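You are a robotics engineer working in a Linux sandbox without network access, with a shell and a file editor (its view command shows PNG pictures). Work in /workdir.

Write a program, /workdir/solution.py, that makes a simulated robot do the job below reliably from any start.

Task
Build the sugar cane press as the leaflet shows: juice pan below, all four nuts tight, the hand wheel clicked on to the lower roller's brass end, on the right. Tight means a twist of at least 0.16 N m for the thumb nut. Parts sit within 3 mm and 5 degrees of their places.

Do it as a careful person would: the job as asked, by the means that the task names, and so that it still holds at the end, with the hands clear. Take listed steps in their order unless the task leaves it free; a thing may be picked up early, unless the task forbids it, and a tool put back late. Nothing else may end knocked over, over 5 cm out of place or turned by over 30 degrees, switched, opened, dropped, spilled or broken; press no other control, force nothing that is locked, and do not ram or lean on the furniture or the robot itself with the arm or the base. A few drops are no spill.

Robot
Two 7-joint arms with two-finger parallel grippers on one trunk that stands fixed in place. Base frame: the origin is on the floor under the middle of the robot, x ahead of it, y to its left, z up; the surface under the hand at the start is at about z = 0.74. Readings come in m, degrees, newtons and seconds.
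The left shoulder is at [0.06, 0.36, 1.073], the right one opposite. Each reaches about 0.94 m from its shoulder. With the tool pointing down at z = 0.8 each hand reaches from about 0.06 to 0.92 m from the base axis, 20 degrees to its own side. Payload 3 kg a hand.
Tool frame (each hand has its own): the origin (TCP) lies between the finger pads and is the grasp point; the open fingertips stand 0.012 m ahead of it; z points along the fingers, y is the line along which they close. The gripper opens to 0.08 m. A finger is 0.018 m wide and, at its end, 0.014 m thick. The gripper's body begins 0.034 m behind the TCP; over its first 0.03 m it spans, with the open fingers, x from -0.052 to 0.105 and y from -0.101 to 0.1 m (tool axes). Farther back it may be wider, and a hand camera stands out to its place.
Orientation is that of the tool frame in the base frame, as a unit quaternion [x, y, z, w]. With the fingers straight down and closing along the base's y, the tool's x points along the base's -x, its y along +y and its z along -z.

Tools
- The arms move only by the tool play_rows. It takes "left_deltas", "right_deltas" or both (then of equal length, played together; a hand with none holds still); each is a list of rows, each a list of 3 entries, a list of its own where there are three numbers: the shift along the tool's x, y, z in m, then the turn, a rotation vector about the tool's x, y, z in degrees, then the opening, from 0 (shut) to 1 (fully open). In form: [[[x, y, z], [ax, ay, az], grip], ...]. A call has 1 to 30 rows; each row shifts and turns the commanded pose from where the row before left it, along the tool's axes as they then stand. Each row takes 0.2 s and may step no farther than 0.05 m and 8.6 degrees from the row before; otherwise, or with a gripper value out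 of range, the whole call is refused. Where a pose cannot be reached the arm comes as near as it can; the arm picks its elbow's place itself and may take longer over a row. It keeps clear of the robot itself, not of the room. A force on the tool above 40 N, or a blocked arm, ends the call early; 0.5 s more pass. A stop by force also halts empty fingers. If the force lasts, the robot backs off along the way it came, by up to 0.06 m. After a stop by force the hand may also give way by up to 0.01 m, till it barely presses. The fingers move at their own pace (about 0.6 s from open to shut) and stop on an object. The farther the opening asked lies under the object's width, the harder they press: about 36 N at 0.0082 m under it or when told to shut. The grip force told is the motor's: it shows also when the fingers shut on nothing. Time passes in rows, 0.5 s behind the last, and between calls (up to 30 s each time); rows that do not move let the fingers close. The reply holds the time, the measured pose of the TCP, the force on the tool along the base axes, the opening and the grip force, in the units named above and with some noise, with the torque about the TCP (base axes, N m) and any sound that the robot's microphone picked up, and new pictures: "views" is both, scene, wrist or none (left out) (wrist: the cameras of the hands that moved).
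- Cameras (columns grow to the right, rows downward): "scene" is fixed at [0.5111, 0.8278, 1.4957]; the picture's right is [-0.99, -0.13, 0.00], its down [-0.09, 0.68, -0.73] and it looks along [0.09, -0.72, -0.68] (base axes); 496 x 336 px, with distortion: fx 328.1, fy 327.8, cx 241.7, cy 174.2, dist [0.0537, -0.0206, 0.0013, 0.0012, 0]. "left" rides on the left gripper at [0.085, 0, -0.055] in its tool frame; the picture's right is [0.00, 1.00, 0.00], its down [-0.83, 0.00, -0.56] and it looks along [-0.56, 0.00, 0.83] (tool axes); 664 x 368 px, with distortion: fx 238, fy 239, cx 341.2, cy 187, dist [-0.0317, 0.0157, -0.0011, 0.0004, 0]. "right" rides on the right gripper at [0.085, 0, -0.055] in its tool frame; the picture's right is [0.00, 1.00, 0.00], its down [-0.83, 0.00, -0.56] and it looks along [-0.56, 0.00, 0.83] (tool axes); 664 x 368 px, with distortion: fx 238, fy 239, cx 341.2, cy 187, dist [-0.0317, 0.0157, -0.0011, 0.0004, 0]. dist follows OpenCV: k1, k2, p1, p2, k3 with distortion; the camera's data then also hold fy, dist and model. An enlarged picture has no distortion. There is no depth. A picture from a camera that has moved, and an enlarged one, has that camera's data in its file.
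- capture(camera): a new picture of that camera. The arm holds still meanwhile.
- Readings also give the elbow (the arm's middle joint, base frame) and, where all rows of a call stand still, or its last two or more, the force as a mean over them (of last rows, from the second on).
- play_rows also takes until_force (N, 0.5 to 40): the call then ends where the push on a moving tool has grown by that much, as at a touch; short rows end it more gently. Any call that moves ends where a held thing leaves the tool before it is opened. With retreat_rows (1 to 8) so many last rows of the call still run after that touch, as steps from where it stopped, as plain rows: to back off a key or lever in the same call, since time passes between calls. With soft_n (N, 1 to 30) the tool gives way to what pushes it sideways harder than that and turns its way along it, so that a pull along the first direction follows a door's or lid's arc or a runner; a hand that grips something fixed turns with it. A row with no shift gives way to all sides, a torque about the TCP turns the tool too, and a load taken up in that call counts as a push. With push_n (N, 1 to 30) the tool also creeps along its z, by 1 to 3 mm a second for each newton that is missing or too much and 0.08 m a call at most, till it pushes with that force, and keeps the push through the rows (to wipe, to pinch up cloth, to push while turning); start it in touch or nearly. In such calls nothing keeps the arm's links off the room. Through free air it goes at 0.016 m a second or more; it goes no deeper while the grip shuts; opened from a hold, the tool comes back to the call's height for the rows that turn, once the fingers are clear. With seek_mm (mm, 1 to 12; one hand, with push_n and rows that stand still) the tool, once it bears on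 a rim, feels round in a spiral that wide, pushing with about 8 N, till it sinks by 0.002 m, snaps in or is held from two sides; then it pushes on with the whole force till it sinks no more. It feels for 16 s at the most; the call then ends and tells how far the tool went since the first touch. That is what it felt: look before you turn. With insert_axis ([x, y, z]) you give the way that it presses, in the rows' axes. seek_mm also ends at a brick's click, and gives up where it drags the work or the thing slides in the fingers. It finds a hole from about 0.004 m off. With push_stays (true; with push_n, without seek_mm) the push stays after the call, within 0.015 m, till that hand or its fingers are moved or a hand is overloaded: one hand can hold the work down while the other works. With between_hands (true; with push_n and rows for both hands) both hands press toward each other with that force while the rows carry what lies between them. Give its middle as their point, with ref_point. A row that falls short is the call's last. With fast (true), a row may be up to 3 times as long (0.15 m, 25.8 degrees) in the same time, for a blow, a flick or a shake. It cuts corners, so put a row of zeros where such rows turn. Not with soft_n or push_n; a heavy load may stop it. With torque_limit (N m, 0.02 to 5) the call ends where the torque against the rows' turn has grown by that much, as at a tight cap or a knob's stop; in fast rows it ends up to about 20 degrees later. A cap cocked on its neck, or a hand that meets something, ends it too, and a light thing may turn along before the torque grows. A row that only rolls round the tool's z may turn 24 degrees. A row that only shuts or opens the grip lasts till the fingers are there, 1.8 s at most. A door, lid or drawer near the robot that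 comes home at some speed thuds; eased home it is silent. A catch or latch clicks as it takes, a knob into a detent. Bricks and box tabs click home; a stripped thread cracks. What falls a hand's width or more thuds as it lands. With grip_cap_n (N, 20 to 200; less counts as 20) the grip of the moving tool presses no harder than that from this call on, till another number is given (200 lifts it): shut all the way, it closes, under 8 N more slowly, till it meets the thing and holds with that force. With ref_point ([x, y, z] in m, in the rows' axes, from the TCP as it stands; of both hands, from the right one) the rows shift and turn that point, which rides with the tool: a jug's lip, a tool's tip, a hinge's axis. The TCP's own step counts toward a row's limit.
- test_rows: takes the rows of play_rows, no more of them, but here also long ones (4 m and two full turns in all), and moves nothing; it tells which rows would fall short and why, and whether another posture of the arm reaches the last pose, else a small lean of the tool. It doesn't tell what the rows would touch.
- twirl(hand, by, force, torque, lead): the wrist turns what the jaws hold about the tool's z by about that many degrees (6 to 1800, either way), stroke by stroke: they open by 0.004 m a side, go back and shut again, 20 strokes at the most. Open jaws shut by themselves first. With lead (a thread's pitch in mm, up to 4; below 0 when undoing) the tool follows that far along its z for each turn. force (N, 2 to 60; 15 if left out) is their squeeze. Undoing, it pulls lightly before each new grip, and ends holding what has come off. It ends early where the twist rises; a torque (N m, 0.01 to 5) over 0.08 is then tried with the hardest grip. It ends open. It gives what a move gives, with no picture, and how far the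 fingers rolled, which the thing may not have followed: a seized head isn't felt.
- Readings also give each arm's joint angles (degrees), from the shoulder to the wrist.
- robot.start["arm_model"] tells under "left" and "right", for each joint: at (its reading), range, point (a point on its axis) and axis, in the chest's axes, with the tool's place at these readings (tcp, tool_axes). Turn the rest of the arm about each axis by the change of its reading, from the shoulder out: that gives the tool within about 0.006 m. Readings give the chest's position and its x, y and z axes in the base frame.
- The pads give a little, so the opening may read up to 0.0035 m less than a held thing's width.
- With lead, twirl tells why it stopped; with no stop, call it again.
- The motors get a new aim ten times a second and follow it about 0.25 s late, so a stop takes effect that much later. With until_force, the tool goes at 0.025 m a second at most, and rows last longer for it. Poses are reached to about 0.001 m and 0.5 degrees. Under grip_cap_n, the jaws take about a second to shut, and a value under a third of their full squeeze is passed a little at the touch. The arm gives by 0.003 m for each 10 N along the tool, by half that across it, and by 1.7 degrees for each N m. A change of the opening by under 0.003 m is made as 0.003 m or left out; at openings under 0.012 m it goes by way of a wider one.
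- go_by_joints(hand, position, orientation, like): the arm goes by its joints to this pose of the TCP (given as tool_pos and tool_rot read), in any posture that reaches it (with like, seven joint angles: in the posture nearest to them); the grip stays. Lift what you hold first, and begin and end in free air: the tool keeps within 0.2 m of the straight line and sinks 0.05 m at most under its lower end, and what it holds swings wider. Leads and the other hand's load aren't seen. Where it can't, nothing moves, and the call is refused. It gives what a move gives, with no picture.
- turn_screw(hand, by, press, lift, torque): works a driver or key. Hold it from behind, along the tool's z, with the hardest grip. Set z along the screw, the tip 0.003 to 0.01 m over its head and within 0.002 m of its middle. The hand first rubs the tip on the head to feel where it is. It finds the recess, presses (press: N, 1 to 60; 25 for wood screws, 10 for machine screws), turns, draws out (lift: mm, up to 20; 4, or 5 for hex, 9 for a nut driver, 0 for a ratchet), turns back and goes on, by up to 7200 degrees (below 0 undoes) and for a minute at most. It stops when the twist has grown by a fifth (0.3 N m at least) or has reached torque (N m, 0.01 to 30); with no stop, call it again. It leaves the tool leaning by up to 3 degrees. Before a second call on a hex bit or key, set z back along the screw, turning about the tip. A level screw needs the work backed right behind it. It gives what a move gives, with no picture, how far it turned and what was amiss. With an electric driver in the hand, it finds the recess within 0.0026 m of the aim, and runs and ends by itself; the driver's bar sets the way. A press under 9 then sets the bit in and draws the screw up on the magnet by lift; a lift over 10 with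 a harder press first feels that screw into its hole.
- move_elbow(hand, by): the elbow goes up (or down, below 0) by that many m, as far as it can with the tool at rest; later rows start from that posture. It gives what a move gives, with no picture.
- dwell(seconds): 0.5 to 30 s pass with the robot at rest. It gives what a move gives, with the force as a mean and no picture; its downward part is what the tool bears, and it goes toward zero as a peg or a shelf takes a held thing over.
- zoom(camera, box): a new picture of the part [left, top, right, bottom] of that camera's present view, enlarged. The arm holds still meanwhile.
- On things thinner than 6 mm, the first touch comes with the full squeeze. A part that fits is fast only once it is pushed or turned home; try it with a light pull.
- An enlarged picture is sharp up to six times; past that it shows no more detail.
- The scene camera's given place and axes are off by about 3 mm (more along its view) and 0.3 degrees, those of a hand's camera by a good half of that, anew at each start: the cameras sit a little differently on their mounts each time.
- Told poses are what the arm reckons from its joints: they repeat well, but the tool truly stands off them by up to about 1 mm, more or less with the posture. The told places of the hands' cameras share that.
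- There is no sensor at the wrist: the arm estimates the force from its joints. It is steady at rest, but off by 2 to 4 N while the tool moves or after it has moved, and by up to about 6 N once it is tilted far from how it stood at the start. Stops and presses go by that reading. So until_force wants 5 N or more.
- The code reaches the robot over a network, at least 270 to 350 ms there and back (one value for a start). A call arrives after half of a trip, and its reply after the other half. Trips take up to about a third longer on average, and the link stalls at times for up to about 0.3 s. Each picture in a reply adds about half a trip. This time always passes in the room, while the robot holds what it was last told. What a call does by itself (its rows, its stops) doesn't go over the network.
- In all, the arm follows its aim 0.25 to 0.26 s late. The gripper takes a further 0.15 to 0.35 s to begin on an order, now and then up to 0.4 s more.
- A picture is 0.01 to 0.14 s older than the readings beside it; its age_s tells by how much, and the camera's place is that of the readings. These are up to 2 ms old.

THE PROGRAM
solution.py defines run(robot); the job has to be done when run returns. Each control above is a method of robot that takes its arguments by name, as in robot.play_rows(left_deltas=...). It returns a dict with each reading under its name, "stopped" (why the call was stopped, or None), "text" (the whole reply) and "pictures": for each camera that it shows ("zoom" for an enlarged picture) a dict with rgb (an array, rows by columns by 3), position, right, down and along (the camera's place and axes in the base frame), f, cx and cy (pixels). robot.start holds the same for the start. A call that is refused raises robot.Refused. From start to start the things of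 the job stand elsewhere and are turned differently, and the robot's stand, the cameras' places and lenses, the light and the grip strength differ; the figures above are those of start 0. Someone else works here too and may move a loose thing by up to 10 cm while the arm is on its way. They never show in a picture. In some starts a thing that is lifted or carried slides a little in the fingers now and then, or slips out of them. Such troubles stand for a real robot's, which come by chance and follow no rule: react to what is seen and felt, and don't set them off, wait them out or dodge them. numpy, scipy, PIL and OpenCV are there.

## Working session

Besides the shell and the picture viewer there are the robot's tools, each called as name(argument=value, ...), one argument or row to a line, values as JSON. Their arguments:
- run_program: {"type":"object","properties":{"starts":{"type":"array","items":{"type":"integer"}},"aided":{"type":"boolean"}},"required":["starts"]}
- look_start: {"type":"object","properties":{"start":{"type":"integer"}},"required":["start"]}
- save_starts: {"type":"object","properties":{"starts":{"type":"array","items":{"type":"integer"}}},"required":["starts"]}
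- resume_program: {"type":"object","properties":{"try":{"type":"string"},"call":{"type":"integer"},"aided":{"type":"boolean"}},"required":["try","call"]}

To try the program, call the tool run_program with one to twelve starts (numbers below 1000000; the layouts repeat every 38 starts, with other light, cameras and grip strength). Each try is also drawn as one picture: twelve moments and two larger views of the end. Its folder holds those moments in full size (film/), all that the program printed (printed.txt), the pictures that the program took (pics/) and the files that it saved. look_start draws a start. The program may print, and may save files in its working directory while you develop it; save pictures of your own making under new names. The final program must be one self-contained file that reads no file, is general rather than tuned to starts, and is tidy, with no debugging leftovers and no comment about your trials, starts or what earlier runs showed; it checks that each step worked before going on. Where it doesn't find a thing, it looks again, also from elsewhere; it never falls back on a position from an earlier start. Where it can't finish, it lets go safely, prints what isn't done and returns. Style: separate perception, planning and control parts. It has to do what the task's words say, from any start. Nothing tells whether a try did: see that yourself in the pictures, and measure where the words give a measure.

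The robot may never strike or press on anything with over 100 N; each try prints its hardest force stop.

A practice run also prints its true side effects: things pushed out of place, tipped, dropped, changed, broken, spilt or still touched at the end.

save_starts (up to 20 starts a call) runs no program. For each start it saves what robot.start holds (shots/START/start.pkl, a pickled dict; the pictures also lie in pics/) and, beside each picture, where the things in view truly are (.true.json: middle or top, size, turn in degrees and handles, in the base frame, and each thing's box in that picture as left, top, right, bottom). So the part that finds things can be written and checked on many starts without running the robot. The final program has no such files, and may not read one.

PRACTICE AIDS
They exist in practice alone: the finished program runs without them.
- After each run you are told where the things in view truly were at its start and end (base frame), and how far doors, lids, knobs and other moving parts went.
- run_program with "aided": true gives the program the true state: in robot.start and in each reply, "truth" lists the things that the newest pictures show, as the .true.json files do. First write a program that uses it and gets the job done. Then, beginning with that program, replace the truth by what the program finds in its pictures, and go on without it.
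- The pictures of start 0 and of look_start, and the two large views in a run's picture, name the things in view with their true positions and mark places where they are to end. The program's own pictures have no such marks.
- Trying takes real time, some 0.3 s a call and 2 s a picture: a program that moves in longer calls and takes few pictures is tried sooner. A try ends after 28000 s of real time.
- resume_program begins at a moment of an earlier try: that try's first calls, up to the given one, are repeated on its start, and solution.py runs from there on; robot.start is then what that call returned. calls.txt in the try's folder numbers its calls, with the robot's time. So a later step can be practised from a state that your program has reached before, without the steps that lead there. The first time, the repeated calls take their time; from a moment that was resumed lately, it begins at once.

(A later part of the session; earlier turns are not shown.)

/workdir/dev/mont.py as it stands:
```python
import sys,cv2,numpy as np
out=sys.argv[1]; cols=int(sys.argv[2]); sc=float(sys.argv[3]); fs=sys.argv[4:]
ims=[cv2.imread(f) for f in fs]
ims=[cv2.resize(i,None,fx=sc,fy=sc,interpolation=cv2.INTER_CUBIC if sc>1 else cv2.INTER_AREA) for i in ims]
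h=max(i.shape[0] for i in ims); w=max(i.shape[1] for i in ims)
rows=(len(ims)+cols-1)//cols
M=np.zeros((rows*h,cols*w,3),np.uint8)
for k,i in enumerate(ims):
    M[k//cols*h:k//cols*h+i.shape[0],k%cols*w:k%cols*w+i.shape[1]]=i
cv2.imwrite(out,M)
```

run_program(
  starts=[200,201,202,203,204,205,206,207,208,209,210,211],
  aided=false,
)

```text
start 200: the program ran to its end; ended at 1421 s after 660 calls; force stops 0; side effects: none; picture: runs/036_start200/film.png
truly, at the start (base frame, m): juice pan middle [0.788, -0.218, 0.755], turned -63.0 degrees; bottom bearing middle [0.56, 0.194, 0.751], turned 2.0 degrees; bottom bearing middle [0.718, 0.471, 0.751], turned -173.0 degrees; spacer bearing middle [0.624, 0.419, 0.765], turned 66.0 degrees; spacer bearing middle [0.642, 0.148, 0.765], turned 56.0 degrees; clamp bearing middle [0.633, 0.499, 0.756], turned -82.0 degrees; clamp bearing middle [0.639, 0.267, 0.756], turned -122.0 degrees; drive roller middle [0.83, 0.373, 0.77], turned -179.0 degrees; plain roller middle [0.91, 0.387, 0.77], turned -179.0 degrees; thumb nut middle [0.613, 0.074, 0.748], turned 179.0 degrees; thumb nut middle [0.663, 0.05, 0.748], turned 27.0 degrees; thumb nut middle [0.636, -0.029, 0.748], turned -4.0 degrees; thumb nut middle [0.626, -0.187, 0.748], turned -83.0 degrees; hand wheel middle [0.796, -0.068, 0.805], turned 123.0 degrees; wheel holder middle [0.794, -0.065, 0.757], turned -57.0 degrees
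truly, at the end (base frame, m): juice pan middle [0.573, -0.331, 0.755], turned -120.0 degrees; bottom bearing middle [0.56, 0.194, 0.751], turned 2.0 degrees; bottom bearing middle [0.718, 0.471, 0.751], turned -173.0 degrees; spacer bearing middle [0.624, 0.419, 0.765], turned 66.0 degrees; spacer bearing middle [0.642, 0.148, 0.765], turned 56.0 degrees; clamp bearing middle [0.633, 0.499, 0.756], turned -82.0 degrees; clamp bearing middle [0.639, 0.267, 0.756], turned -122.0 degrees; drive roller middle [0.83, 0.373, 0.77], turned -179.0 degrees; plain roller middle [0.91, 0.387, 0.77], turned -179.0 degrees; thumb nut middle [0.613, 0.074, 0.748], turned 179.0 degrees; thumb nut middle [0.663, 0.05, 0.748], turned 27.0 degrees; thumb nut middle [0.636, -0.029, 0.748], turned -4.0 degrees; thumb nut middle [0.626, -0.187, 0.748], turned -83.0 degrees; hand wheel middle [0.796, -0.068, 0.805], turned 123.0 degrees
Trouble: the fingers missed the juice pan.
Not fitted: juice pan, bottom bearing, bottom bearing, drive roller, spacer bearing, spacer bearing, plain roller, clamp bearing, clamp bearing, thumb nut, thumb nut, thumb nut, thumb nut, hand wheel

start 201: the program ran to its end; ended at 1556 s after 465 calls; force stops 0; side effects: none; picture: runs/036_start201/film.png
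truly, at the start (base frame, m): juice pan middle [0.686, -0.352, 0.755], turned 108.0 degrees; bottom bearing middle [0.478, 0.283, 0.751], turned -113.0 degrees; bottom bearing middle [0.798, 0.108, 0.751], turned -170.0 degrees; spacer bearing middle [0.619, 0.257, 0.765], turned -121.0 degrees; spacer bearing middle [0.467, 0.178, 0.765], turned 137.0 degrees; clamp bearing middle [0.58, -0.109, 0.756], turned -97.0 degrees; clamp bearing middle [0.499, 0.037, 0.756], turned -107.0 degrees; drive roller middle [0.708, 0.318, 0.77], turned -180.0 degrees; plain roller middle [0.788, 0.332, 0.77], turned -180.0 degrees; thumb nut middle [0.429, -0.071, 0.748], turned 44.0 degrees; thumb nut middle [0.448, -0.173, 0.748], turned -24.0 degrees; thumb nut middle [0.566, -0.221, 0.748], turned 91.0 degrees; thumb nut middle [0.494, -0.377, 0.748], turned -179.0 degrees; hand wheel middle [0.7, -0.208, 0.805], turned 111.0 degrees; wheel holder middle [0.699, -0.204, 0.757], turned -69.0 degrees
truly, at the end (base frame, m): juice pan middle [0.658, 0.04, 0.767], turned 90.0 degrees; bottom bearing middle [0.657, -0.023, 0.821], turned -90.0 degrees; bottom bearing middle [0.657, 0.103, 0.821], turned 90.0 degrees; spacer bearing middle [0.658, -0.023, 0.857], turned -90.0 degrees; spacer bearing middle [0.657, 0.103, 0.857], turned 90.0 degrees; clamp bearing middle [0.658, 0.103, 0.898], turned -90.0 degrees; clamp bearing middle [0.657, -0.022, 0.898], turned -91.0 degrees; drive roller middle [0.657, 0.027, 0.832], turned -180.0 degrees; plain roller middle [0.658, 0.041, 0.882], turned 180.0 degrees; thumb nut middle [0.687, 0.102, 0.923], turned 66.0 degrees; thumb nut middle [0.687, -0.022, 0.923], turned -4.0 degrees; thumb nut middle [0.627, -0.022, 0.923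], turned 111.0 degrees; thumb nut middle [0.627, 0.102, 0.923], turned -145.0 degrees; hand wheel middle [0.657, -0.058, 0.831], turned 179.0 degrees; clay lid middle [0.472, 0.76, 0.757], turned -90.0 degrees; clay lid middle [0.562, 0.69, 0.757], turned -90.0 degrees
Trouble: the thumb nut does not come tight.
The press is built.

start 202: the program ran to its end; ended at 1338 s after 370 calls; force stops 0; side effects: none; picture: runs/036_start202/film.png
truly, at the start (base frame, m): juice pan middle [0.708, -0.31, 0.755], turned 43.0 degrees; bottom bearing middle [0.503, 0.138, 0.751], turned 130.0 degrees; bottom bearing middle [0.873, 0.353, 0.751], turned 78.0 degrees; spacer bearing middle [0.512, 0.452, 0.765], turned -144.0 degrees; spacer bearing middle [0.78, 0.206, 0.765], turned -12.0 degrees; clamp bearing middle [0.513, -0.041, 0.756], turned 172.0 degrees; clamp bearing middle [0.488, 0.052, 0.756], turned 127.0 degrees; drive roller middle [0.629, 0.287, 0.77], turned 180.0 degrees; plain roller middle [0.709, 0.3, 0.77], turned 180.0 degrees; thumb nut middle [0.46, -0.086, 0.748], turned -4.0 degrees; thumb nut middle [0.482, -0.185, 0.748], turned -63.0 degrees; thumb nut middle [0.523, -0.123, 0.748], turned 11.0 degrees; thumb nut middle [0.488, -0.279, 0.748], turned -91.0 degrees; hand wheel middle [0.676, -0.119, 0.805], turned 102.0 degrees; roller rest middle [0.667, 0.3, 0.748], turned -90.0 degrees
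truly, at the end (base frame, m): juice pan middle [0.657, 0.041, 0.767], turned 90.0 degrees; bottom bearing middle [0.657, -0.023, 0.821], turned 90.0 degrees; bottom bearing middle [0.657, 0.103, 0.821], turned -90.0 degrees; spacer bearing middle [0.657, -0.023, 0.857], turned -90.0 degrees; spacer bearing middle [0.657, 0.103, 0.857], turned -90.0 degrees; clamp bearing middle [0.657, 0.102, 0.898], turned -90.0 degrees; clamp bearing middle [0.657, -0.022, 0.898], turned 90.0 degrees; drive roller middle [0.657, 0.027, 0.832], turned 180.0 degrees; plain roller middle [0.658, 0.041, 0.882], turned 180.0 degrees; thumb nut middle [0.627, -0.022, 0.923], turned 24.0 degrees; thumb nut middle [0.687, 0.102, 0.923], turned -21.0 degrees; thumb nut middle [0.687, -0.022, 0.923], turned 22.0 degrees; thumb nut middle [0.627, 0.102, 0.923], turned -69.0 degrees; hand wheel middle [0.657, -0.057, 0.831], turned 1.0 degrees; clay lid middle [0.472, 0.76, 0.757], turned -90.0 degrees; clay lid middle [0.562, 0.69, 0.757], turned -90.0 degrees
Trouble: the bottom bearing is not where it was.
The press is built.

start 203: the program ran to its end; ended at 1330 s after 344 calls; force stops 0; side effects: none; picture: runs/036_start203/film.png
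truly, at the start (base frame, m): juice pan middle [0.521, -0.319, 0.755], turned 87.0 degrees; bottom bearing middle [0.485, 0.384, 0.751], turned 167.0 degrees; bottom bearing middle [0.457, 0.072, 0.751], turned -28.0 degrees; spacer bearing middle [0.56, 0.526, 0.765], turned -22.0 degrees; spacer bearing middle [0.469, 0.185, 0.765], turned 13.0 degrees; clamp bearing middle [0.4, 0.205, 0.756], turned 172.0 degrees; clamp bearing middle [0.635, -0.092, 0.756], turned 91.0 degrees; drive roller middle [0.601, 0.217, 0.77], turned 167.0 degrees; plain roller middle [0.682, 0.211, 0.77], turned 167.0 degrees; thumb nut middle [0.496, -0.118, 0.748], turned 107.0 degrees; thumb nut middle [0.429, -0.028, 0.748], turned -49.0 degrees; thumb nut middle [0.407, -0.109, 0.748], turned 55.0 degrees; thumb nut middle [0.491, -0.206, 0.748], turned -169.0 degrees; hand wheel middle [0.668, -0.184, 0.805], turned 79.0 degrees; roller rest middle [0.641, 0.221, 0.748], turned -103.0 degrees; wheel holder middle [0.669, -0.18, 0.757], turned -101.0 degrees
truly, at the end (base frame, m): juice pan middle [0.608, 0.04, 0.767], turned 90.0 degrees; bottom bearing middle [0.608, -0.023, 0.821], turned 90.0 degrees; bottom bearing middle [0.608, 0.103, 0.821], turned -90.0 degrees; spacer bearing middle [0.608, -0.023, 0.857], turned -90.0 degrees; spacer bearing middle [0.608, 0.103, 0.857], turned 90.0 degrees; clamp bearing middle [0.607, -0.023, 0.898], turned 90.0 degrees; clamp bearing middle [0.608, 0.103, 0.898], turned -90.0 degrees; drive roller middle [0.608, 0.028, 0.832], turned -180.0 degrees; plain roller middle [0.608, 0.042, 0.882], turned 180.0 degrees; thumb nut middle [0.577, -0.022, 0.923], turned 121.0 degrees; thumb nut middle [0.577, 0.102, 0.923], turned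 -24.0 degrees; thumb nut middle [0.637, 0.102, 0.923], turned -145.0 degrees; hand wheel middle [0.608, -0.056, 0.831], turned 1.0 degrees; clay lid middle [0.422, 0.76, 0.757], turned -90.0 degrees; clay lid middle [0.512, 0.69, 0.757], turned -90.0 degrees; clay lid middle [0.512, 0.78, 0.757], turned -90.0 degrees
The press is built.

start 204: the program ran to its end; ended at 1320 s after 356 calls; force stops 0; side effects: none; picture: runs/036_start204/film.png
truly, at the start (base frame, m): juice pan middle [0.668, -0.423, 0.755], turned 42.0 degrees; bottom bearing middle [0.541, 0.334, 0.751], turned 120.0 degrees; bottom bearing middle [0.604, 0.213, 0.751], turned -35.0 degrees; spacer bearing middle [0.528, 0.047, 0.765], turned -97.0 degrees; spacer bearing middle [0.555, -0.156, 0.765], turned 136.0 degrees; clamp bearing middle [0.486, 0.191, 0.756], turned 175.0 degrees; clamp bearing middle [0.531, -0.054, 0.756], turned -111.0 degrees; drive roller middle [0.704, 0.197, 0.77], turned 178.0 degrees; plain roller middle [0.785, 0.207, 0.77], turned 178.0 degrees; thumb nut middle [0.493, -0.242, 0.748], turned 108.0 degrees; thumb nut middle [0.564, -0.275, 0.748], turned -148.0 degrees; thumb nut middle [0.502, -0.312, 0.748], turned 57.0 degrees; thumb nut middle [0.493, -0.399, 0.748], turned -118.0 degrees; hand wheel middle [0.68, -0.22, 0.805], turned 96.0 degrees
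truly, at the end (base frame, m): juice pan middle [0.705, -0.06, 0.767], turned 90.0 degrees; bottom bearing middle [0.707, -0.123, 0.821], turned -90.0 degrees; bottom bearing middle [0.707, 0.003, 0.821], turned -90.0 degrees; spacer bearing middle [0.707, -0.123, 0.857], turned -90.0 degrees; spacer bearing middle [0.707, 0.003, 0.857], turned 90.0 degrees; clamp bearing middle [0.707, 0.003, 0.898], turned 90.0 degrees; clamp bearing middle [0.708, -0.122, 0.898], turned -90.0 degrees; drive roller middle [0.708, -0.071, 0.832], turned 180.0 degrees; plain roller middle [0.707, -0.058, 0.882], turned -180.0 degrees; thumb nut middle [0.737, 0.002, 0.923], turned 138.0 degrees; thumb nut middle [0.737, -0.122, 0.923], turned -140.0 degrees; thumb nut middle [0.677, -0.122, 0.923], turned 75.0 degrees; thumb nut middle [0.677, 0.002, 0.923], turned -88.0 degrees; hand wheel middle [0.707, -0.155, 0.831], turned 1.0 degrees; clay lid middle [0.522, 0.66, 0.757], turned -90.0 degrees; clay lid middle [0.522, 0.75, 0.757], turned -90.0 degrees
The press is built.

start 205: the program ran to its end; ended at 1285 s after 346 calls; force stops 0; side effects: none; picture: runs/036_start205/film.png
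truly, at the start (base frame, m): juice pan middle [0.726, -0.277, 0.755], turned -68.0 degrees; bottom bearing middle [0.465, 0.296, 0.751], turned 42.0 degrees; bottom bearing middle [0.417, 0.485, 0.751], turned 5.0 degrees; spacer bearing middle [0.434, 0.217, 0.765], turned 70.0 degrees; spacer bearing middle [0.435, 0.128, 0.765], turned 54.0 degrees; clamp bearing middle [0.466, -0.005, 0.756], turned 155.0 degrees; clamp bearing middle [0.393, 0.334, 0.756], turned 13.0 degrees; drive roller middle [0.595, 0.31, 0.77], turned -173.0 degrees; plain roller middle [0.673, 0.333, 0.77], turned -173.0 degrees; thumb nut middle [0.391, -0.077, 0.748], turned -87.0 degrees; thumb nut middle [0.478, -0.088, 0.748], turned -39.0 degrees; thumb nut middle [0.497, -0.16, 0.748], turned -2.0 degrees; thumb nut middle [0.472, -0.247, 0.748], turned 171.0 degrees; hand wheel middle [0.696, -0.123, 0.805], turned 118.0 degrees; wheel holder middle [0.694, -0.12, 0.757], turned -62.0 degrees; leaflet middle [0.839, 0.176, 0.873], turned -91.0 degrees
truly, at the end (base frame, m): juice pan middle [0.606, 0.04, 0.767], turned -90.0 degrees; bottom bearing middle [0.608, 0.103, 0.821], turned -90.0 degrees; spacer bearing middle [0.607, 0.103, 0.857], turned 90.0 degrees; spacer bearing middle [0.607, -0.023, 0.857], turned 90.0 degrees; clamp bearing middle [0.608, 0.103, 0.898], turned 90.0 degrees; drive roller middle [0.608, 0.027, 0.832], turned 180.0 degrees; plain roller middle [0.608, 0.042, 0.882], turned 180.0 degrees; thumb nut middle [0.577, -0.022, 0.923], turned -34.0 degrees; thumb nut middle [0.637, -0.022, 0.923], turned 14.0 degrees; thumb nut middle [0.637, 0.102, 0.923], turned -158.0 degrees; hand wheel middle [0.608, -0.057, 0.831], turned 1.0 degrees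; clay lid middle [0.422, 0.76, 0.757], turned -90.0 degrees; clay lid middle [0.512, 0.69, 0.757], turned -90.0 degrees; clay lid middle [0.512, 0.78, 0.757], turned -90.0 degrees; clay lid middle [0.422, 0.85, 0.757], turned -90.0 degrees; clay mould middle [0.602, 0.67, 0.755], turned -90.0 degrees
The press is built.

start 206: the program ran to its end; ended at 1383 s after 381 calls; force stops 0; side effects: none; picture: runs/036_start206/film.png
truly, at the start (base frame, m): juice pan middle [0.821, -0.096, 0.755], turned 160.0 degrees; bottom bearing middle [0.548, 0.267, 0.751], turned -125.0 degrees; bottom bearing middle [0.49, 0.432, 0.751], turned -80.0 degrees; spacer bearing middle [0.503, 0.358, 0.765], turned 79.0 degrees; spacer bearing middle [0.573, 0.501, 0.765], turned -94.0 degrees; clamp bearing middle [0.461, 0.15, 0.756], turned -97.0 degrees; clamp bearing middle [0.471, 0.088, 0.756], turned 95.0 degrees; drive roller middle [0.639, 0.363, 0.77], turned -176.0 degrees; plain roller middle [0.718, 0.382, 0.77], turned -176.0 degrees; thumb nut middle [0.554, 0.002, 0.748], turned -26.0 degrees; thumb nut middle [0.468, -0.038, 0.748], turned 165.0 degrees; thumb nut middle [0.588, -0.139, 0.748], turned -89.0 degrees; thumb nut middle [0.61, -0.203, 0.748], turned -31.0 degrees; hand wheel middle [0.671, -0.069, 0.805], turned 93.0 degrees; wheel holder middle [0.671, -0.066, 0.757], turned -87.0 degrees; roller rest middle [0.676, 0.379, 0.748], turned -86.0 degrees
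truly, at the end (base frame, m): juice pan middle [0.658, 0.141, 0.767], turned 90.0 degrees; bottom bearing middle [0.658, 0.077, 0.821], turned -90.0 degrees; bottom bearing middle [0.657, 0.203, 0.821], turned -90.0 degrees; spacer bearing middle [0.658, 0.077, 0.857], turned 90.0 degrees; spacer bearing middle [0.657, 0.203, 0.857], turned -90.0 degrees; clamp bearing middle [0.657, 0.203, 0.898], turned -90.0 degrees; clamp bearing middle [0.658, 0.078, 0.898], turned 90.0 degrees; drive roller middle [0.657, 0.127, 0.832], turned 180.0 degrees; plain roller middle [0.658, 0.142, 0.882], turned -180.0 degrees; thumb nut middle [0.687, 0.078, 0.923], turned -12.0 degrees; thumb nut middle [0.687, 0.202, 0.923], turned -159.0 degrees; thumb nut middle [0.627, 0.078, 0.923], turned -4.0 degrees; thumb nut middle [0.627, 0.202, 0.923], turned -1.0 degrees; hand wheel middle [0.657, 0.043, 0.831], turned 177.0 degrees; clay lid middle [0.472, 0.86, 0.757], turned -90.0 degrees; clay lid middle [0.562, 0.79, 0.757], turned -90.0 degrees
The press is built.

start 207: the program ran to its end; ended at 1433 s after 402 calls; force stops 0; side effects: none; picture: runs/036_start207/film.png
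truly, at the start (base frame, m): juice pan middle [0.673, -0.373, 0.755], turned 177.0 degrees; bottom bearing middle [0.701, 0.321, 0.751], turned 92.0 degrees; bottom bearing middle [0.455, 0.248, 0.751], turned -65.0 degrees; spacer bearing middle [0.649, 0.415, 0.765], turned -55.0 degrees; spacer bearing middle [0.785, 0.092, 0.765], turned 136.0 degrees; clamp bearing middle [0.717, -0.142, 0.756], turned -43.0 degrees; clamp bearing middle [0.524, -0.06, 0.756], turned 117.0 degrees; drive roller middle [0.574, 0.185, 0.77], turned 170.0 degrees; plain roller middle [0.655, 0.185, 0.77], turned 170.0 degrees; thumb nut middle [0.4, -0.173, 0.748], turned -93.0 degrees; thumb nut middle [0.528, -0.133, 0.748], turned 160.0 degrees; thumb nut middle [0.48, -0.254, 0.748], turned -71.0 degrees; thumb nut middle [0.571, -0.377, 0.748], turned 24.0 degrees; hand wheel middle [0.599, -0.225, 0.805], turned 108.0 degrees; roller rest middle [0.613, 0.192, 0.748], turned -100.0 degrees; wheel holder middle [0.598, -0.221, 0.757], turned -72.0 degrees
truly, at the end (base frame, m): juice pan middle [0.656, -0.008, 0.767], turned -91.0 degrees; bottom bearing middle [0.657, 0.053, 0.821], turned 90.0 degrees; bottom bearing middle [0.657, -0.073, 0.821], turned -90.0 degrees; spacer bearing middle [0.658, 0.053, 0.857], turned -90.0 degrees; spacer bearing middle [0.657, -0.073, 0.857], turned 90.0 degrees; clamp bearing middle [0.657, 0.051, 0.898], turned -90.0 degrees; clamp bearing middle [0.657, -0.073, 0.898], turned 90.0 degrees; drive roller middle [0.657, -0.023, 0.832], turned 180.0 degrees; plain roller middle [0.658, -0.009, 0.882], turned -180.0 degrees; thumb nut middle [0.627, -0.072, 0.923], turned -66.0 degrees; thumb nut middle [0.687, 0.052, 0.923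], turned 180.0 degrees; thumb nut middle [0.627, 0.052, 0.923], turned -69.0 degrees; thumb nut middle [0.687, -0.072, 0.923], turned 68.0 degrees; hand wheel middle [0.657, -0.107, 0.831], turned 1.0 degrees; clay lid middle [0.472, 0.71, 0.757], turned -90.0 degrees; clay lid middle [0.472, 0.8, 0.757], turned -90.0 degrees
Trouble: the fingers missed the juice pan.
Trouble: the spacer bearing slipped.
The press is built.

start 208: the program ran to its end; ended at 1346 s after 374 calls; force stops 0; side effects: none; picture: runs/036_start208/film.png
truly, at the start (base frame, m): juice pan middle [0.749, -0.406, 0.755], turned -3.0 degrees; bottom bearing middle [0.661, 0.205, 0.751], turned 89.0 degrees; bottom bearing middle [0.747, 0.377, 0.751], turned 47.0 degrees; spacer bearing middle [0.578, 0.274, 0.765], turned -105.0 degrees; spacer bearing middle [0.587, 0.122, 0.765], turned -91.0 degrees; clamp bearing middle [0.601, -0.107, 0.756], turned 111.0 degrees; clamp bearing middle [0.574, -0.014, 0.756], turned -74.0 degrees; drive roller middle [0.791, 0.205, 0.77], turned -162.0 degrees; plain roller middle [0.863, 0.243, 0.77], turned -162.0 degrees; thumb nut middle [0.623, -0.185, 0.748], turned -129.0 degrees; thumb nut middle [0.551, -0.194, 0.748], turned 118.0 degrees; thumb nut middle [0.645, -0.245, 0.748], turned 159.0 degrees; thumb nut middle [0.566, -0.268, 0.748], turned -116.0 degrees; hand wheel middle [0.767, -0.269, 0.805], turned 90.0 degrees; roller rest middle [0.823, 0.23, 0.748], turned -72.0 degrees
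truly, at the end (base frame, m): juice pan middle [0.757, -0.06, 0.767], turned -90.0 degrees; bottom bearing middle [0.758, -0.123, 0.821], turned -90.0 degrees; bottom bearing middle [0.758, 0.003, 0.821], turned 90.0 degrees; spacer bearing middle [0.758, 0.003, 0.857], turned 90.0 degrees; spacer bearing middle [0.758, -0.123, 0.857], turned -90.0 degrees; clamp bearing middle [0.757, -0.123, 0.898], turned 90.0 degrees; clamp bearing middle [0.758, 0.002, 0.898], turned -90.0 degrees; drive roller middle [0.757, -0.073, 0.832], turned 0.0 degrees; plain roller middle [0.758, -0.059, 0.882], turned 180.0 degrees; thumb nut middle [0.787, -0.122, 0.923], turned -134.0 degrees; thumb nut middle [0.727, 0.002, 0.923], turned 128.0 degrees; thumb nut middle [0.787, 0.002, 0.923], turned -128.0 degrees; thumb nut middle [0.727, -0.122, 0.923], turned -114.0 degrees; hand wheel middle [0.757, -0.157, 0.831], turned 179.0 degrees; clay lid middle [0.572, 0.66, 0.757], turned -90.0 degrees; clay lid middle [0.572, 0.75, 0.757], turned -90.0 degrees
Trouble: the robot refused an order: it found no way there; nothing moved.
The press is built.

start 209: the program ran to its end; ended at 1238 s after 324 calls; force stops 0; side effects: none; picture: runs/036_start209/film.png
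truly, at the start (base frame, m): juice pan middle [0.642, -0.374, 0.755], turned -115.0 degrees; bottom bearing middle [0.383, 0.349, 0.751], turned -2.0 degrees; bottom bearing middle [0.369, 0.237, 0.751], turned -24.0 degrees; spacer bearing middle [0.604, 0.147, 0.765], turned 81.0 degrees; spacer bearing middle [0.444, 0.331, 0.765], turned 27.0 degrees; clamp bearing middle [0.437, 0.13, 0.756], turned -178.0 degrees; clamp bearing middle [0.632, -0.16, 0.756], turned 5.0 degrees; drive roller middle [0.569, 0.269, 0.77], turned 179.0 degrees; plain roller middle [0.649, 0.281, 0.77], turned 179.0 degrees; thumb nut middle [0.36, 0.048, 0.748], turned 26.0 degrees; thumb nut middle [0.338, -0.08, 0.748], turned -143.0 degrees; thumb nut middle [0.485, -0.241, 0.748], turned -57.0 degrees; thumb nut middle [0.419, -0.368, 0.748], turned 70.0 degrees; hand wheel middle [0.456, -0.163, 0.805], turned 81.0 degrees; wheel holder middle [0.457, -0.159, 0.757], turned -99.0 degrees; roller rest middle [0.607, 0.282, 0.748], turned -91.0 degrees
truly, at the end (base frame, m): juice pan middle [0.557, -0.009, 0.767], turned -90.0 degrees; bottom bearing middle [0.558, 0.053, 0.821], turned -90.0 degrees; bottom bearing middle [0.558, -0.073, 0.821], turned -90.0 degrees; spacer bearing middle [0.558, 0.053, 0.857], turned 90.0 degrees; spacer bearing middle [0.558, -0.073, 0.857], turned 90.0 degrees; clamp bearing middle [0.557, -0.073, 0.898], turned 90.0 degrees; clamp bearing middle [0.557, 0.053, 0.898], turned 90.0 degrees; drive roller middle [0.558, -0.022, 0.832], turned 180.0 degrees; plain roller middle [0.558, -0.009, 0.882], turned 180.0 degrees; thumb nut middle [0.587, -0.072, 0.923], turned -5.0 degrees; thumb nut middle [0.587, 0.052, 0.923], turned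 -123.0 degrees; thumb nut middle [0.527, -0.072, 0.923], turned 23.0 degrees; thumb nut middle [0.527, 0.052, 0.923], turned 113.0 degrees; hand wheel middle [0.557, -0.106, 0.831], turned 0.0 degrees; clay lid middle [0.372, 0.71, 0.757], turned -90.0 degrees; clay lid middle [0.462, 0.64, 0.757], turned -90.0 degrees
The press is built.

start 210: the program ran to its end; ended at 1433 s after 437 calls; force stops 0; side effects: none; picture: runs/036_start210/film.png
truly, at the start (base frame, m): juice pan middle [0.814, -0.41, 0.755], turned -84.0 degrees; bottom bearing middle [0.606, 0.176, 0.751], turned 179.0 degrees; bottom bearing middle [0.82, 0.078, 0.751], turned 108.0 degrees; spacer bearing middle [0.488, 0.212, 0.765], turned -175.0 degrees; spacer bearing middle [0.585, 0.099, 0.765], turned -82.0 degrees; clamp bearing middle [0.552, 0.308, 0.756], turned -131.0 degrees; clamp bearing middle [0.524, -0.031, 0.756], turned 22.0 degrees; drive roller middle [0.715, 0.203, 0.77], turned -180.0 degrees; plain roller middle [0.795, 0.216, 0.77], turned -180.0 degrees; thumb nut middle [0.587, -0.207, 0.748], turned -128.0 degrees; thumb nut middle [0.723, -0.199, 0.748], turned 141.0 degrees; thumb nut middle [0.602, -0.341, 0.748], turned 154.0 degrees; thumb nut middle [0.54, -0.283, 0.748], turned 63.0 degrees; hand wheel middle [0.707, -0.29, 0.805], turned 112.0 degrees; roller rest middle [0.753, 0.216, 0.748], turned -90.0 degrees; wheel holder middle [0.706, -0.286, 0.757], turned -68.0 degrees
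truly, at the end (base frame, m): juice pan middle [0.706, -0.06, 0.767], turned -91.0 degrees; bottom bearing middle [0.707, -0.122, 0.821], turned -89.0 degrees; bottom bearing middle [0.707, 0.002, 0.821], turned 90.0 degrees; spacer bearing middle [0.708, 0.001, 0.857], turned -90.0 degrees; spacer bearing middle [0.708, -0.122, 0.857], turned -90.0 degrees; clamp bearing middle [0.707, -0.122, 0.898], turned 90.0 degrees; clamp bearing middle [0.708, 0.003, 0.898], turned -90.0 degrees; drive roller middle [0.708, -0.072, 0.832], turned -180.0 degrees; plain roller middle [0.708, -0.059, 0.882], turned 180.0 degrees; thumb nut middle [0.677, -0.122, 0.923], turned -169.0 degrees; thumb nut middle [0.731, -0.195, 0.751], turned 129.0 degrees; thumb nut middle [0.737, -0.122, 0.923], turned 159.0 degrees; thumb nut middle [0.737, 0.002, 0.923], turned 76.0 degrees; hand wheel middle [0.707, -0.29, 0.805], turned 112.0 degrees; clay lid middle [0.612, 0.68, 0.757], turned -90.0 degrees; clay lid middle [0.612, 0.59, 0.757], turned -90.0 degrees
Trouble: the clamp bearing slipped.
Trouble: the thumb nut slipped.
Not fitted: thumb nut, hand wheel

start 211: the program ran to its end; ended at 1306 s after 371 calls; force stops 0; side effects: none; picture: runs/036_start211/film.png
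truly, at the start (base frame, m): juice pan middle [0.625, -0.252, 0.755], turned 60.0 degrees; bottom bearing middle [0.554, 0.533, 0.751], turned -132.0 degrees; bottom bearing middle [0.486, 0.375, 0.751], turned 132.0 degrees; spacer bearing middle [0.495, 0.272, 0.765], turned 14.0 degrees; spacer bearing middle [0.438, 0.098, 0.765], turned -175.0 degrees; clamp bearing middle [0.499, -0.031, 0.756], turned 82.0 degrees; clamp bearing middle [0.769, 0.235, 0.756], turned 22.0 degrees; drive roller middle [0.632, 0.364, 0.77], turned -176.0 degrees; plain roller middle [0.711, 0.384, 0.77], turned -176.0 degrees; thumb nut middle [0.705, -0.01, 0.748], turned -167.0 degrees; thumb nut middle [0.59, -0.063, 0.748], turned 71.0 degrees; thumb nut middle [0.566, -0.131, 0.748], turned 98.0 degrees; thumb nut middle [0.474, -0.199, 0.748], turned 102.0 degrees; hand wheel middle [0.696, -0.104, 0.805], turned 107.0 degrees; roller rest middle [0.669, 0.38, 0.748], turned -85.0 degrees; wheel holder middle [0.695, -0.1, 0.757], turned -73.0 degrees
truly, at the end (base frame, m): juice pan middle [0.657, 0.14, 0.767], turned 90.0 degrees; bottom bearing middle [0.657, 0.203, 0.821], turned 90.0 degrees; bottom bearing middle [0.657, 0.077, 0.821], turned 90.0 degrees; spacer bearing middle [0.657, 0.203, 0.857], turned 90.0 degrees; spacer bearing middle [0.657, 0.077, 0.857], turned -90.0 degrees; clamp bearing middle [0.657, 0.077, 0.898], turned 90.0 degrees; clamp bearing middle [0.658, 0.203, 0.898], turned -90.0 degrees; drive roller middle [0.657, 0.127, 0.832], turned 180.0 degrees; plain roller middle [0.658, 0.142, 0.882], turned -180.0 degrees; thumb nut middle [0.627, 0.202, 0.923], turned -157.0 degrees; thumb nut middle [0.687, 0.202, 0.923], turned 102.0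 degrees; thumb nut middle [0.687, 0.078, 0.923], turned 113.0 degrees; thumb nut middle [0.627, 0.078, 0.923], turned 132.0 degrees; hand wheel middle [0.657, 0.043, 0.831], turned 179.0 degrees; clay lid middle [0.472, 0.86, 0.757], turned -90.0 degrees; clay lid middle [0.562, 0.79, 0.757], turned -90.0 degrees
The press is built.
```

```bash
cd /workdir && ls runs/036_start200 && cat runs/036_start200/printed.txt && wc -l runs/036_start200/calls.txt && sed -n 1,120p runs/036_start200/calls.txt | cut -c1-110 | awk 'NR>28'
```

```text
calls.txt
film
film.png
pics
printed.txt
solution.py
Trouble: the fingers missed the juice pan.
Not fitted: juice pan, bottom bearing, bottom bearing, drive roller, spacer bearing, spacer bearing, plain roller, clamp bearing, clamp bearing, thumb nut, thumb nut, thumb nut, thumb nut, hand wheel
660 runs/036_start200/calls.txt
29 52.1 s zoom
30 52.8 s test_rows
31 55.6 s play_rows
32 56.0 s zoom
33 56.6 s test_rows
34 59.3 s play_rows
35 59.7 s zoom
36 67.5 s test_rows
37 71.9 s play_rows
38 72.3 s test_rows
39 77.6 s play_rows
40 78.0 s zoom
41 79.9 s test_rows
42 85.1 s play_rows
43 85.6 s test_rows
44 89.0 s play_rows
45 89.3 s zoom
46 90.0 s test_rows
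47 92.7 s play_rows
48 93.1 s zoom
49 95.8 s test_rows
50 98.5 s play_rows
51 98.9 s zoom
52 99.6 s test_rows
53 102.3 s play_rows
54 102.7 s zoom
55 105.2 s test_rows
56 112.3 s play_rows
57 113.8 s play_rows
58 114.3 s zoom
59 116.8 s test_rows
60 122.5 s play_rows
61 122.8 s zoom
62 125.5 s test_rows
63 128.2 s play_rows
64 130.9 s go_by_joints
65 131.3 s test_rows
66 134.7 s play_rows
67 135.1 s zoom
68 138.4 s test_rows
69 141.1 s play_rows
70 141.5 s zoom
71 145.5 s test_rows
72 148.2 s play_rows
73 150.8 s go_by_joints
74 151.2 s test_rows
75 154.7 s play_rows
76 155.1 s zoom
77 159.2 s test_rows
78 163.8 s play_rows
79 164.2 s test_rows
80 169.4 s play_rows
81 169.8 s zoom
82 172.0 s test_rows
83 178.4 s play_rows
84 178.8 s zoom
85 179.6 s test_rows
86 182.3 s play_rows
87 182.7 s zoom
88 201.1 s test_rows
89 205.8 s play_rows
90 206.2 s test_rows
91 210.7 s play_rows
92 211.1 s zoom
93 212.7 s play_rows
94 215.5 s play_rows
95 217.0 s play_rows
96 218.5 s play_rows
97 222.4 s play_rows
98 223.0 s test_rows
99 229.9 s play_rows
100 231.3 s play_rows
101 231.8 s zoom
102 232.9 s test_rows
103 235.6 s play_rows
104 236.0 s zoom
105 236.7 s test_rows
106 242.4 s play_rows
107 242.8 s zoom
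108 261.3 s test_rows
109 266.9 s play_rows
110 267.3 s zoom
111 268.9 s play_rows
112 271.8 s play_rows
113 273.3 s play_rows
114 275.1 s play_rows
115 275.5 s test_rows
116 278.2 s play_rows
117 279.5 s play_rows
118 283.1 s play_rows
119 284.9 s play_rows
120 286.4 s play_rows
```

View /workdir/runs/036_start200/film.png

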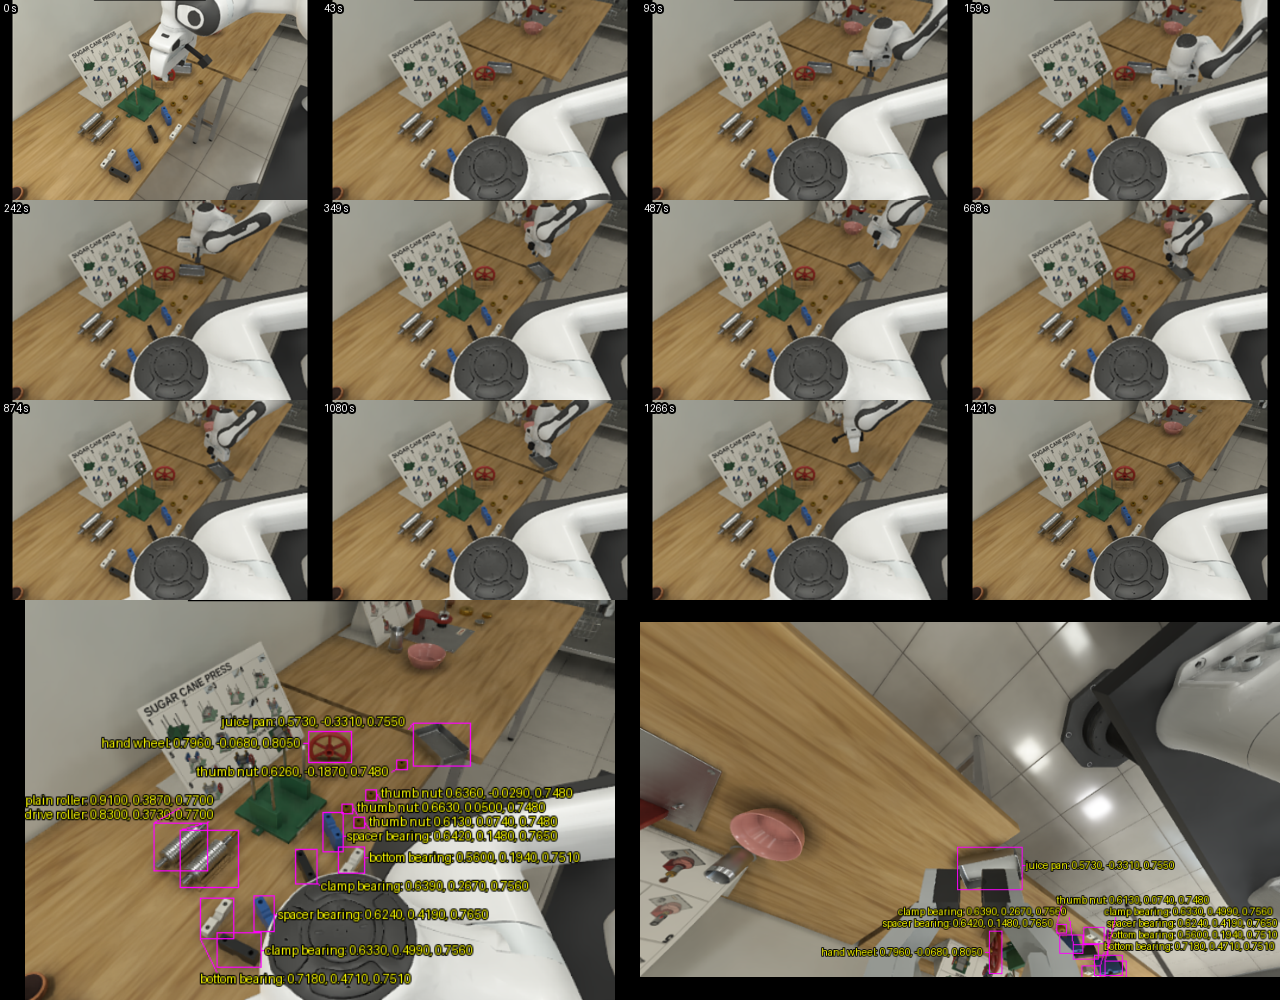

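```bash
cd /workdir && cat dev/pic.py; cat dev/hooks.py; cat dev/full.sh dev/full.py; ls runs/036_start200/pics | grep png | tr '\n' ' ' | cut -c1-1800
```

```text
# pic.py RUN cols scale call... (or file names) -> /tmp/m.png
import sys,re,glob,os,subprocess
def table(R):
    z=[int(re.match(r'\d+',l).group()) for l in open(f'{R}/calls.txt') if re.match(r'\d+',l) and l.split()[-1]=='zoom']
    p=sorted(glob.glob(f'{R}/pics/*_zoom.png'),key=lambda f:int(os.path.basename(f).split('_')[0]))
    return dict(zip(z[len(z)-len(p):],p))
if __name__=='__main__':
    R='/workdir/runs/'+sys.argv[1]; T=table(R)
    if len(sys.argv)<3: print(list(T)); sys.exit()
    fs=[T[min(T,key=lambda n:abs(n-int(a)))] if a.isdigit() else f'{R}/{a}' for a in sys.argv[4:]]
    if os.path.exists('/tmp/m.png'): os.remove('/tmp/m.png')
    subprocess.run(['python','/workdir/dev/mont.py','/tmp/m.png',sys.argv[2],sys.argv[3],*fs])


# ======================= DEV HOOKS =======================
import pickle, base64, time, copy, traceback, io, zlib
np.set_printoptions(precision=4, suppress=True, linewidth=200)
def P6(pose): return f"{np.round(pose[:3,3]*1e3,1)}mm {np.round(rotation_vector(pose),2)}deg"
def draw(view, solids, pose, name):
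    im = view.rgb.copy()
    for V, *_ in solids:
        h = cv2.convexHull(np.clip(view.project(carry(pose, V))[0], -2e4, 2e4).astype(np.float32))
        cv2.polylines(im, [np.round(h * 16).astype(np.int32)], True, (255, 0, 255), 1, cv2.LINE_AA, 4)
    cv2.imwrite(name + '.jpg', im[..., ::-1])
_vi = View.__init__
def _view_init(self, picture, *a):
    _vi(self, picture, *a); self.rgb = picture['rgb']; self.args = a; self.n = Spy.n
    if Spy.me: Spy.views.append(dict(n=Spy.n, args=a, pic={k: v for k, v in picture.items() if k != 'rgb'}, truth=Spy.me.last.get('truth')))
View.__init__ = _view_init
class Spy:
    n = 0; me = None; views = []
    def __init__(s, robot): s.robot = robot; s.start = robot.start; s.Refused = robot.Refused; s.log = open('log.txt', 'a'); s.last = robot.start; Spy.me = s
    def __getattr__(s, name):
        f = getattr(s.robot, name)
        def call(**k):
            r = f(**k); s.last = r if name != 'test_rows' else s.last
            Spy.n += 1
            if name in ('test_rows', 'zoom', 'capture') and 'short' not in r['text']: return r
            h = 'left' if ('left_deltas' in k or 'left' in (k.get('hand'), k.get('camera'))) else 'right'
            opts = {a: b for a, b in k.items() if 'deltas' not in a}
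            extra = {a: b for a, b in r.items() if not a.startswith(('left_', 'right_', 'chest')) and a not in ('text', 'pictures', 'truth', 'clock', 'stopped', 'stops so far') and 'joints allow' not in a}
            print(Spy.n, r.get('clock'), name, h, len(k.get(h + '_deltas', [])), opts, r.get(h + '_tool_pos'), 'F', r.get(h + '_force'), 'M', r.get(h + '_moment'), 'w', r.get(h + '_grip_width'), r.get(h + '_grip_force'),
                  'J', r.get(h + '_joint angles'), r.get('stopped') or '', extra or '', file=s.log, flush=True)
            return r
        return call
KINDS = {k.name: k for k in (*LOOSE_KINDS, FRAME, LEAFLET)}
class Packer(pickle.Pickler):
    def persistent_id(s, o):
        if isinstance(o, Kind): return ('kind', o.name)
        if isinstance(o, Spy): return ('robot', 0)
        if isinstance(o, type) and globals().get(o.__name__) is o and o.__module__ == Kind.__module__: return ('class', o.__name__)
        if isinstance(o, np.ndarray) and o.dtype == np.uint8 and o.ndim == 3: return ('rgb', o.shape)
class Unpacker(pickle.Unpickler):
    def persistent_load(s, p): return KINDS[p[1]] if p[0] == 'kind' else Spy.me if p[0] == 'robot' else globals()[p[1]] if p[0] == 'class' else np.zeros(p[1], np.uint8)
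def dump(job, name):
    Packer(open(f'state_{Spy.n:03d}_{name}.pkl', 'wb')).dump((job, Spy.n)); pickle.dump(Spy.views, open('views.pkl', 'wb'))
def revive(data):
    job, Spy.n = Unpacker(io.BytesIO(data)).load(); LAST['job'] = job
    return job
def say(*a): print(Spy.n, *a); print('#', *a, file=open('log.txt', 'a'))
def note(*a): print('#', Spy.n, *a, file=open('log.txt', 'a'))
def wrapm(cls, name, after=None, before=None):
    f = getattr(cls, name) if isinstance(cls, type) else cls[name]
    def g(*a, **k):
        b = before(*a, **k) if before else None
        r = f(*a, **k)
        if after: after(r, b, *a, **k)
        return r
    if isinstance(cls, type): setattr(cls, name, g)
    else: cls[name] = g
LAST = {}
def brief(t): return (t.kind.name[:3], *np.round(t.position, 3).tolist(), round(float(t.pose[2, 2]), 1), round(float(t.sureness), 2))
def watch():
    def after_fit(r, b, views, solids, *a, **k): LAST['fit'] = (views, solids, r)
    wrapm(globals(), 'fit', after_fit)
    wrapm(Job, '__init__', lambda r, b, job, robot: LAST.update(job=job))
    def after_sight(r, old, fitter, hand):
        if hand.load.kind in (PAN, *ROLLERS): return
        v, solids, res = LAST['fit']; new = hand.load.pose
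        d = placed(new @ inverse(old), new[:3, 3] - old[:3, 3]); here = (hand.pose @ old)[:3, 3]
        if distance(new, old) > 0.003 or swing(new, old) > 4: draw(v[0], solids[-3:] if hand.load.kind is WHEEL else solids, res.pose, f'held_{Spy.n:03d}')
        T = sorted(tr(Spy.me.last, hand.load.kind.name), key=lambda t: np.linalg.norm(t[0] - here))[:1]
        note('held', hand.load.kind.name, P6(d), {k: round(x, 2) for k, x in res.agreement.items()}, hand.width, 'true', [(np.round((t[0] - here) @ hand.pose[:3, :3] * 1e3, 1).tolist(), t[1], t[2]) for t in T])
    wrapm(Fitter, 'inspect_load', after_sight, lambda fitter, hand: hand.load.pose.copy())
    wrapm(Scout, 'calibrate', lambda r, b, s, hand: note('cal', hand.side, P6(hand.correction), P6(hand.frame), LAST['fit'][2].agreement))
    def after_survey(r, b, job):
        note('survey', [brief(t) for t in job.scene.things], 'leaflet', job.scene.leaflet is not None and P6(job.scene.leaflet), 'strangers', len(job.scene.strangers)); dump(job, 'survey')
    wrapm(Job, 'survey', after_survey)
    def after_advance(r, b, job, kind, seat):
        if r is not None:
            note('installed', r, kind.name, 'cpu', round(time.process_time()), 'true', tr(Spy.me.last, kind.name, (job.scene.frame @ seat)[:3, 3]), (job.scene.frame @ seat)[:3, 3]); dump(job, kind.name[:3])
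    wrapm(Job, 'advance', after_advance)
    def before_recover(fitter):
        job = LAST['job']; LAST['t'] = True
    def after_recover(r, name, fitter):
        dump(LAST['job'], 'trouble')
    wrapm(Fitter, 'back_off', after_recover, before_recover)
    def trouble_init(self, text): Exception.__init__(self, text); note('RECOVER', text)
    Trouble.__init__ = trouble_init
    def before_move(f, t):
        if isinstance(t, Drag): note('take drag', t.press.side, t.thing.kind.name, t.thing.position, 'to', (t.motion @ t.thing.pose)[:3, 3], t.opening)
        else: note('take', t.take.side, t.thing.kind.name, t.thing.position, 'to', 'SEAT' if t.to_seat else 'table', t.put.part[:3, 3], round(t.take.cost, 1), round(t.put.cost, 1), 'cpu', round(time.process_time()))
    wrapm(Fitter, 'carry_out', before=before_move)
    def after_recognise(r, b, views, kind, guess, trust):
        point = guess[:3, 3]
        T = sorted(tr(Spy.me.last, kind.name), key=lambda t: np.linalg.norm(t[0] - point))[:1]
        note('NOW', kind.name, point, 'views', [v.n for v in views], r and (brief(r), round(bearing_of(r.pose[:3, 0])), np.round(r.pose[2, :3], 1)), 'true', T)
    wrapm(globals(), 'recognise', after_recognise)
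    wrapm(Scout, 'look_again', lambda r, b, s, place: note('NOW looked', place, 'missing', [k.name for k in s.scene.missing()]))
    wrapm(globals(), 'fit_pan', lambda r, b, view, seat, frame: note('pan', P6(inverse(seat) @ r)))
def tr(r, name='thumb nut', near=None):
    return [(t['centre'], t['yaw'], t['tilt']) for t in r.get('truth', []) if t['name'] == name and (near is None or np.linalg.norm(np.subtract(t['centre'], near)) < 0.04)]
def extra(r): return {a: str(b)[:75] for a, b in r.items() if not a.startswith(('left_', 'right_', 'chest', 'stopped in')) and 'joints allow' not in a and a not in ('text', 'pictures', 'truth') and b is not None}
def state(hand, tag, ref=None):
    say(tag, 'pos', np.round((hand.pose[:3, 3] - (0 if ref is None else ref)) * 1e3, 1), 'F', hand.force, 'M', hand.robot.last.get(hand.side + '_moment'), 'w', hand.width, 'J7', hand.joints[6], extra(hand.robot.last))
STEPS = [(kind, seat) for kind, handling in HANDLING.items() for seat in handling.seats]
def finish(job, count=99):
    steps = STEPS[sum(t.seated for t in job.scene.things):][:count]
    while steps and job.insist(ATTEMPTS, job.advance, *steps[0]): steps.pop(0)
    job.insist(3, job.withdraw); say('left over', [k.name for k, _ in steps])
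#!/bin/bash
cd /workdir; cat dev/hooks.py dev/full.py > /tmp/y.py; dev/build.sh /tmp/y.py; python -c "import solution"
_run = run
ATTEMPTS = 14
def run(robot):
    watch()
    try: _run(Spy(robot))
    finally: pickle.dump(Spy.views, open('views.pkl', 'wb'))
000_left.png 000_right.png 000_scene.png 006_zoom.png 010_zoom.png 016_zoom.png 021_zoom.png 025_zoom.png 028_zoom.png 036_zoom.png 040_zoom.png 043_zoom.png 050_zoom.png 056_zoom.png 060_zoom.png 064_zoom.png 067_zoom.png 073_zoom.png 077_zoom.png 084_zoom.png 088_zoom.png 095_zoom.png 102_zoom.png 106_zoom.png 109_zoom.png 115_zoom.png 126_zoom.png 129_zoom.png 133_zoom.png 137_zoom.png 151_zoom.png 155_zoom.png 159_zoom.png 173_zoom.png 176_zoom.png 180_zoom.png 194_zoom.png 197_zoom.png 200_zoom.png 214_zoom.png 218_zoom.png 221_zoom.png 235_zoom.png 238_zoom.png 242_zoom.png 256_zoom.png 259_zoom.png 262_zoom.png 276_zoom.png 279_zoom.png 283_zoom.png 296_zoom.png 300_zoom.png 303_zoom.png 317_zoom.png 320_zoom.png 323_zoom.png 337_zoom.png 340_zoom.png 343_zoom.png 357_zoom.png 360_zoom.png 364_zoom.png 377_zoom.png 380_zoom.png 384_zoom.png 397_zoom.png 400_zoom.png 404_zoom.png 417_zoom.png 420_zoom.png 424_zoom.png 437_zoom.png 440_zoom.png 443_zoom.png 457_zoom.png 460_zoom.png 463_zoom.png 477_zoom.png 480_zoom.png 483_zoom.png 497_zoom.png 500_zoom.png 503_zoom.png 516_zoom.png 519_zoom.png 523_zoom.png 536_zoom.png 539_zoom.png 542_zoom.png 556_zoom.png 559_zoom.png 562_zoom.png 575_zoom.png 579_zoom.png 582_zoom.png 595_zoom.png 598_zoom.png 601_zoom.png 615_zoom.png 618_zoom.png 621_zoom.png 634_zoom.png 637_zoom.png 641_zoom.png 654_zoom.png 657_zoom.png 660_zoom.png 673_zoom.png 677_zoom.png 680_zoom.png 693_zoom.png 696_zoom.png 699_zoom.png 713_zoom.png 716_zoom.png 
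```

```bash
cd /workdir && python dev/pic.py 036_start200 4 0.45 pics/025_zoom.png pics/028_zoom.png pics/040_zoom.png pics/043_zoom.png pics/088_zoom.png pics/095_zoom.png pics/102_zoom.png pics/106_zoom.png pics/109_zoom.png pics/115_zoom.png pics/126_zoom.png pics/129_zoom.png pics/133_zoom.png pics/137_zoom.png pics/151_zoom.png pics/155_zoom.png; cat runs/036_start200/pics/137_zoom.json
```

```text
{"position": [0.8181, -0.2812, 0.8931], "right": [-0.8948, -0.4465, -0.0003], "down": [-0.3697, 0.7405, 0.5613], "along": [-0.2503, 0.5023, -0.8277], "f": 237.2, "cx": 340.7, "cy": 187.6, "age_s": 0.018}
```

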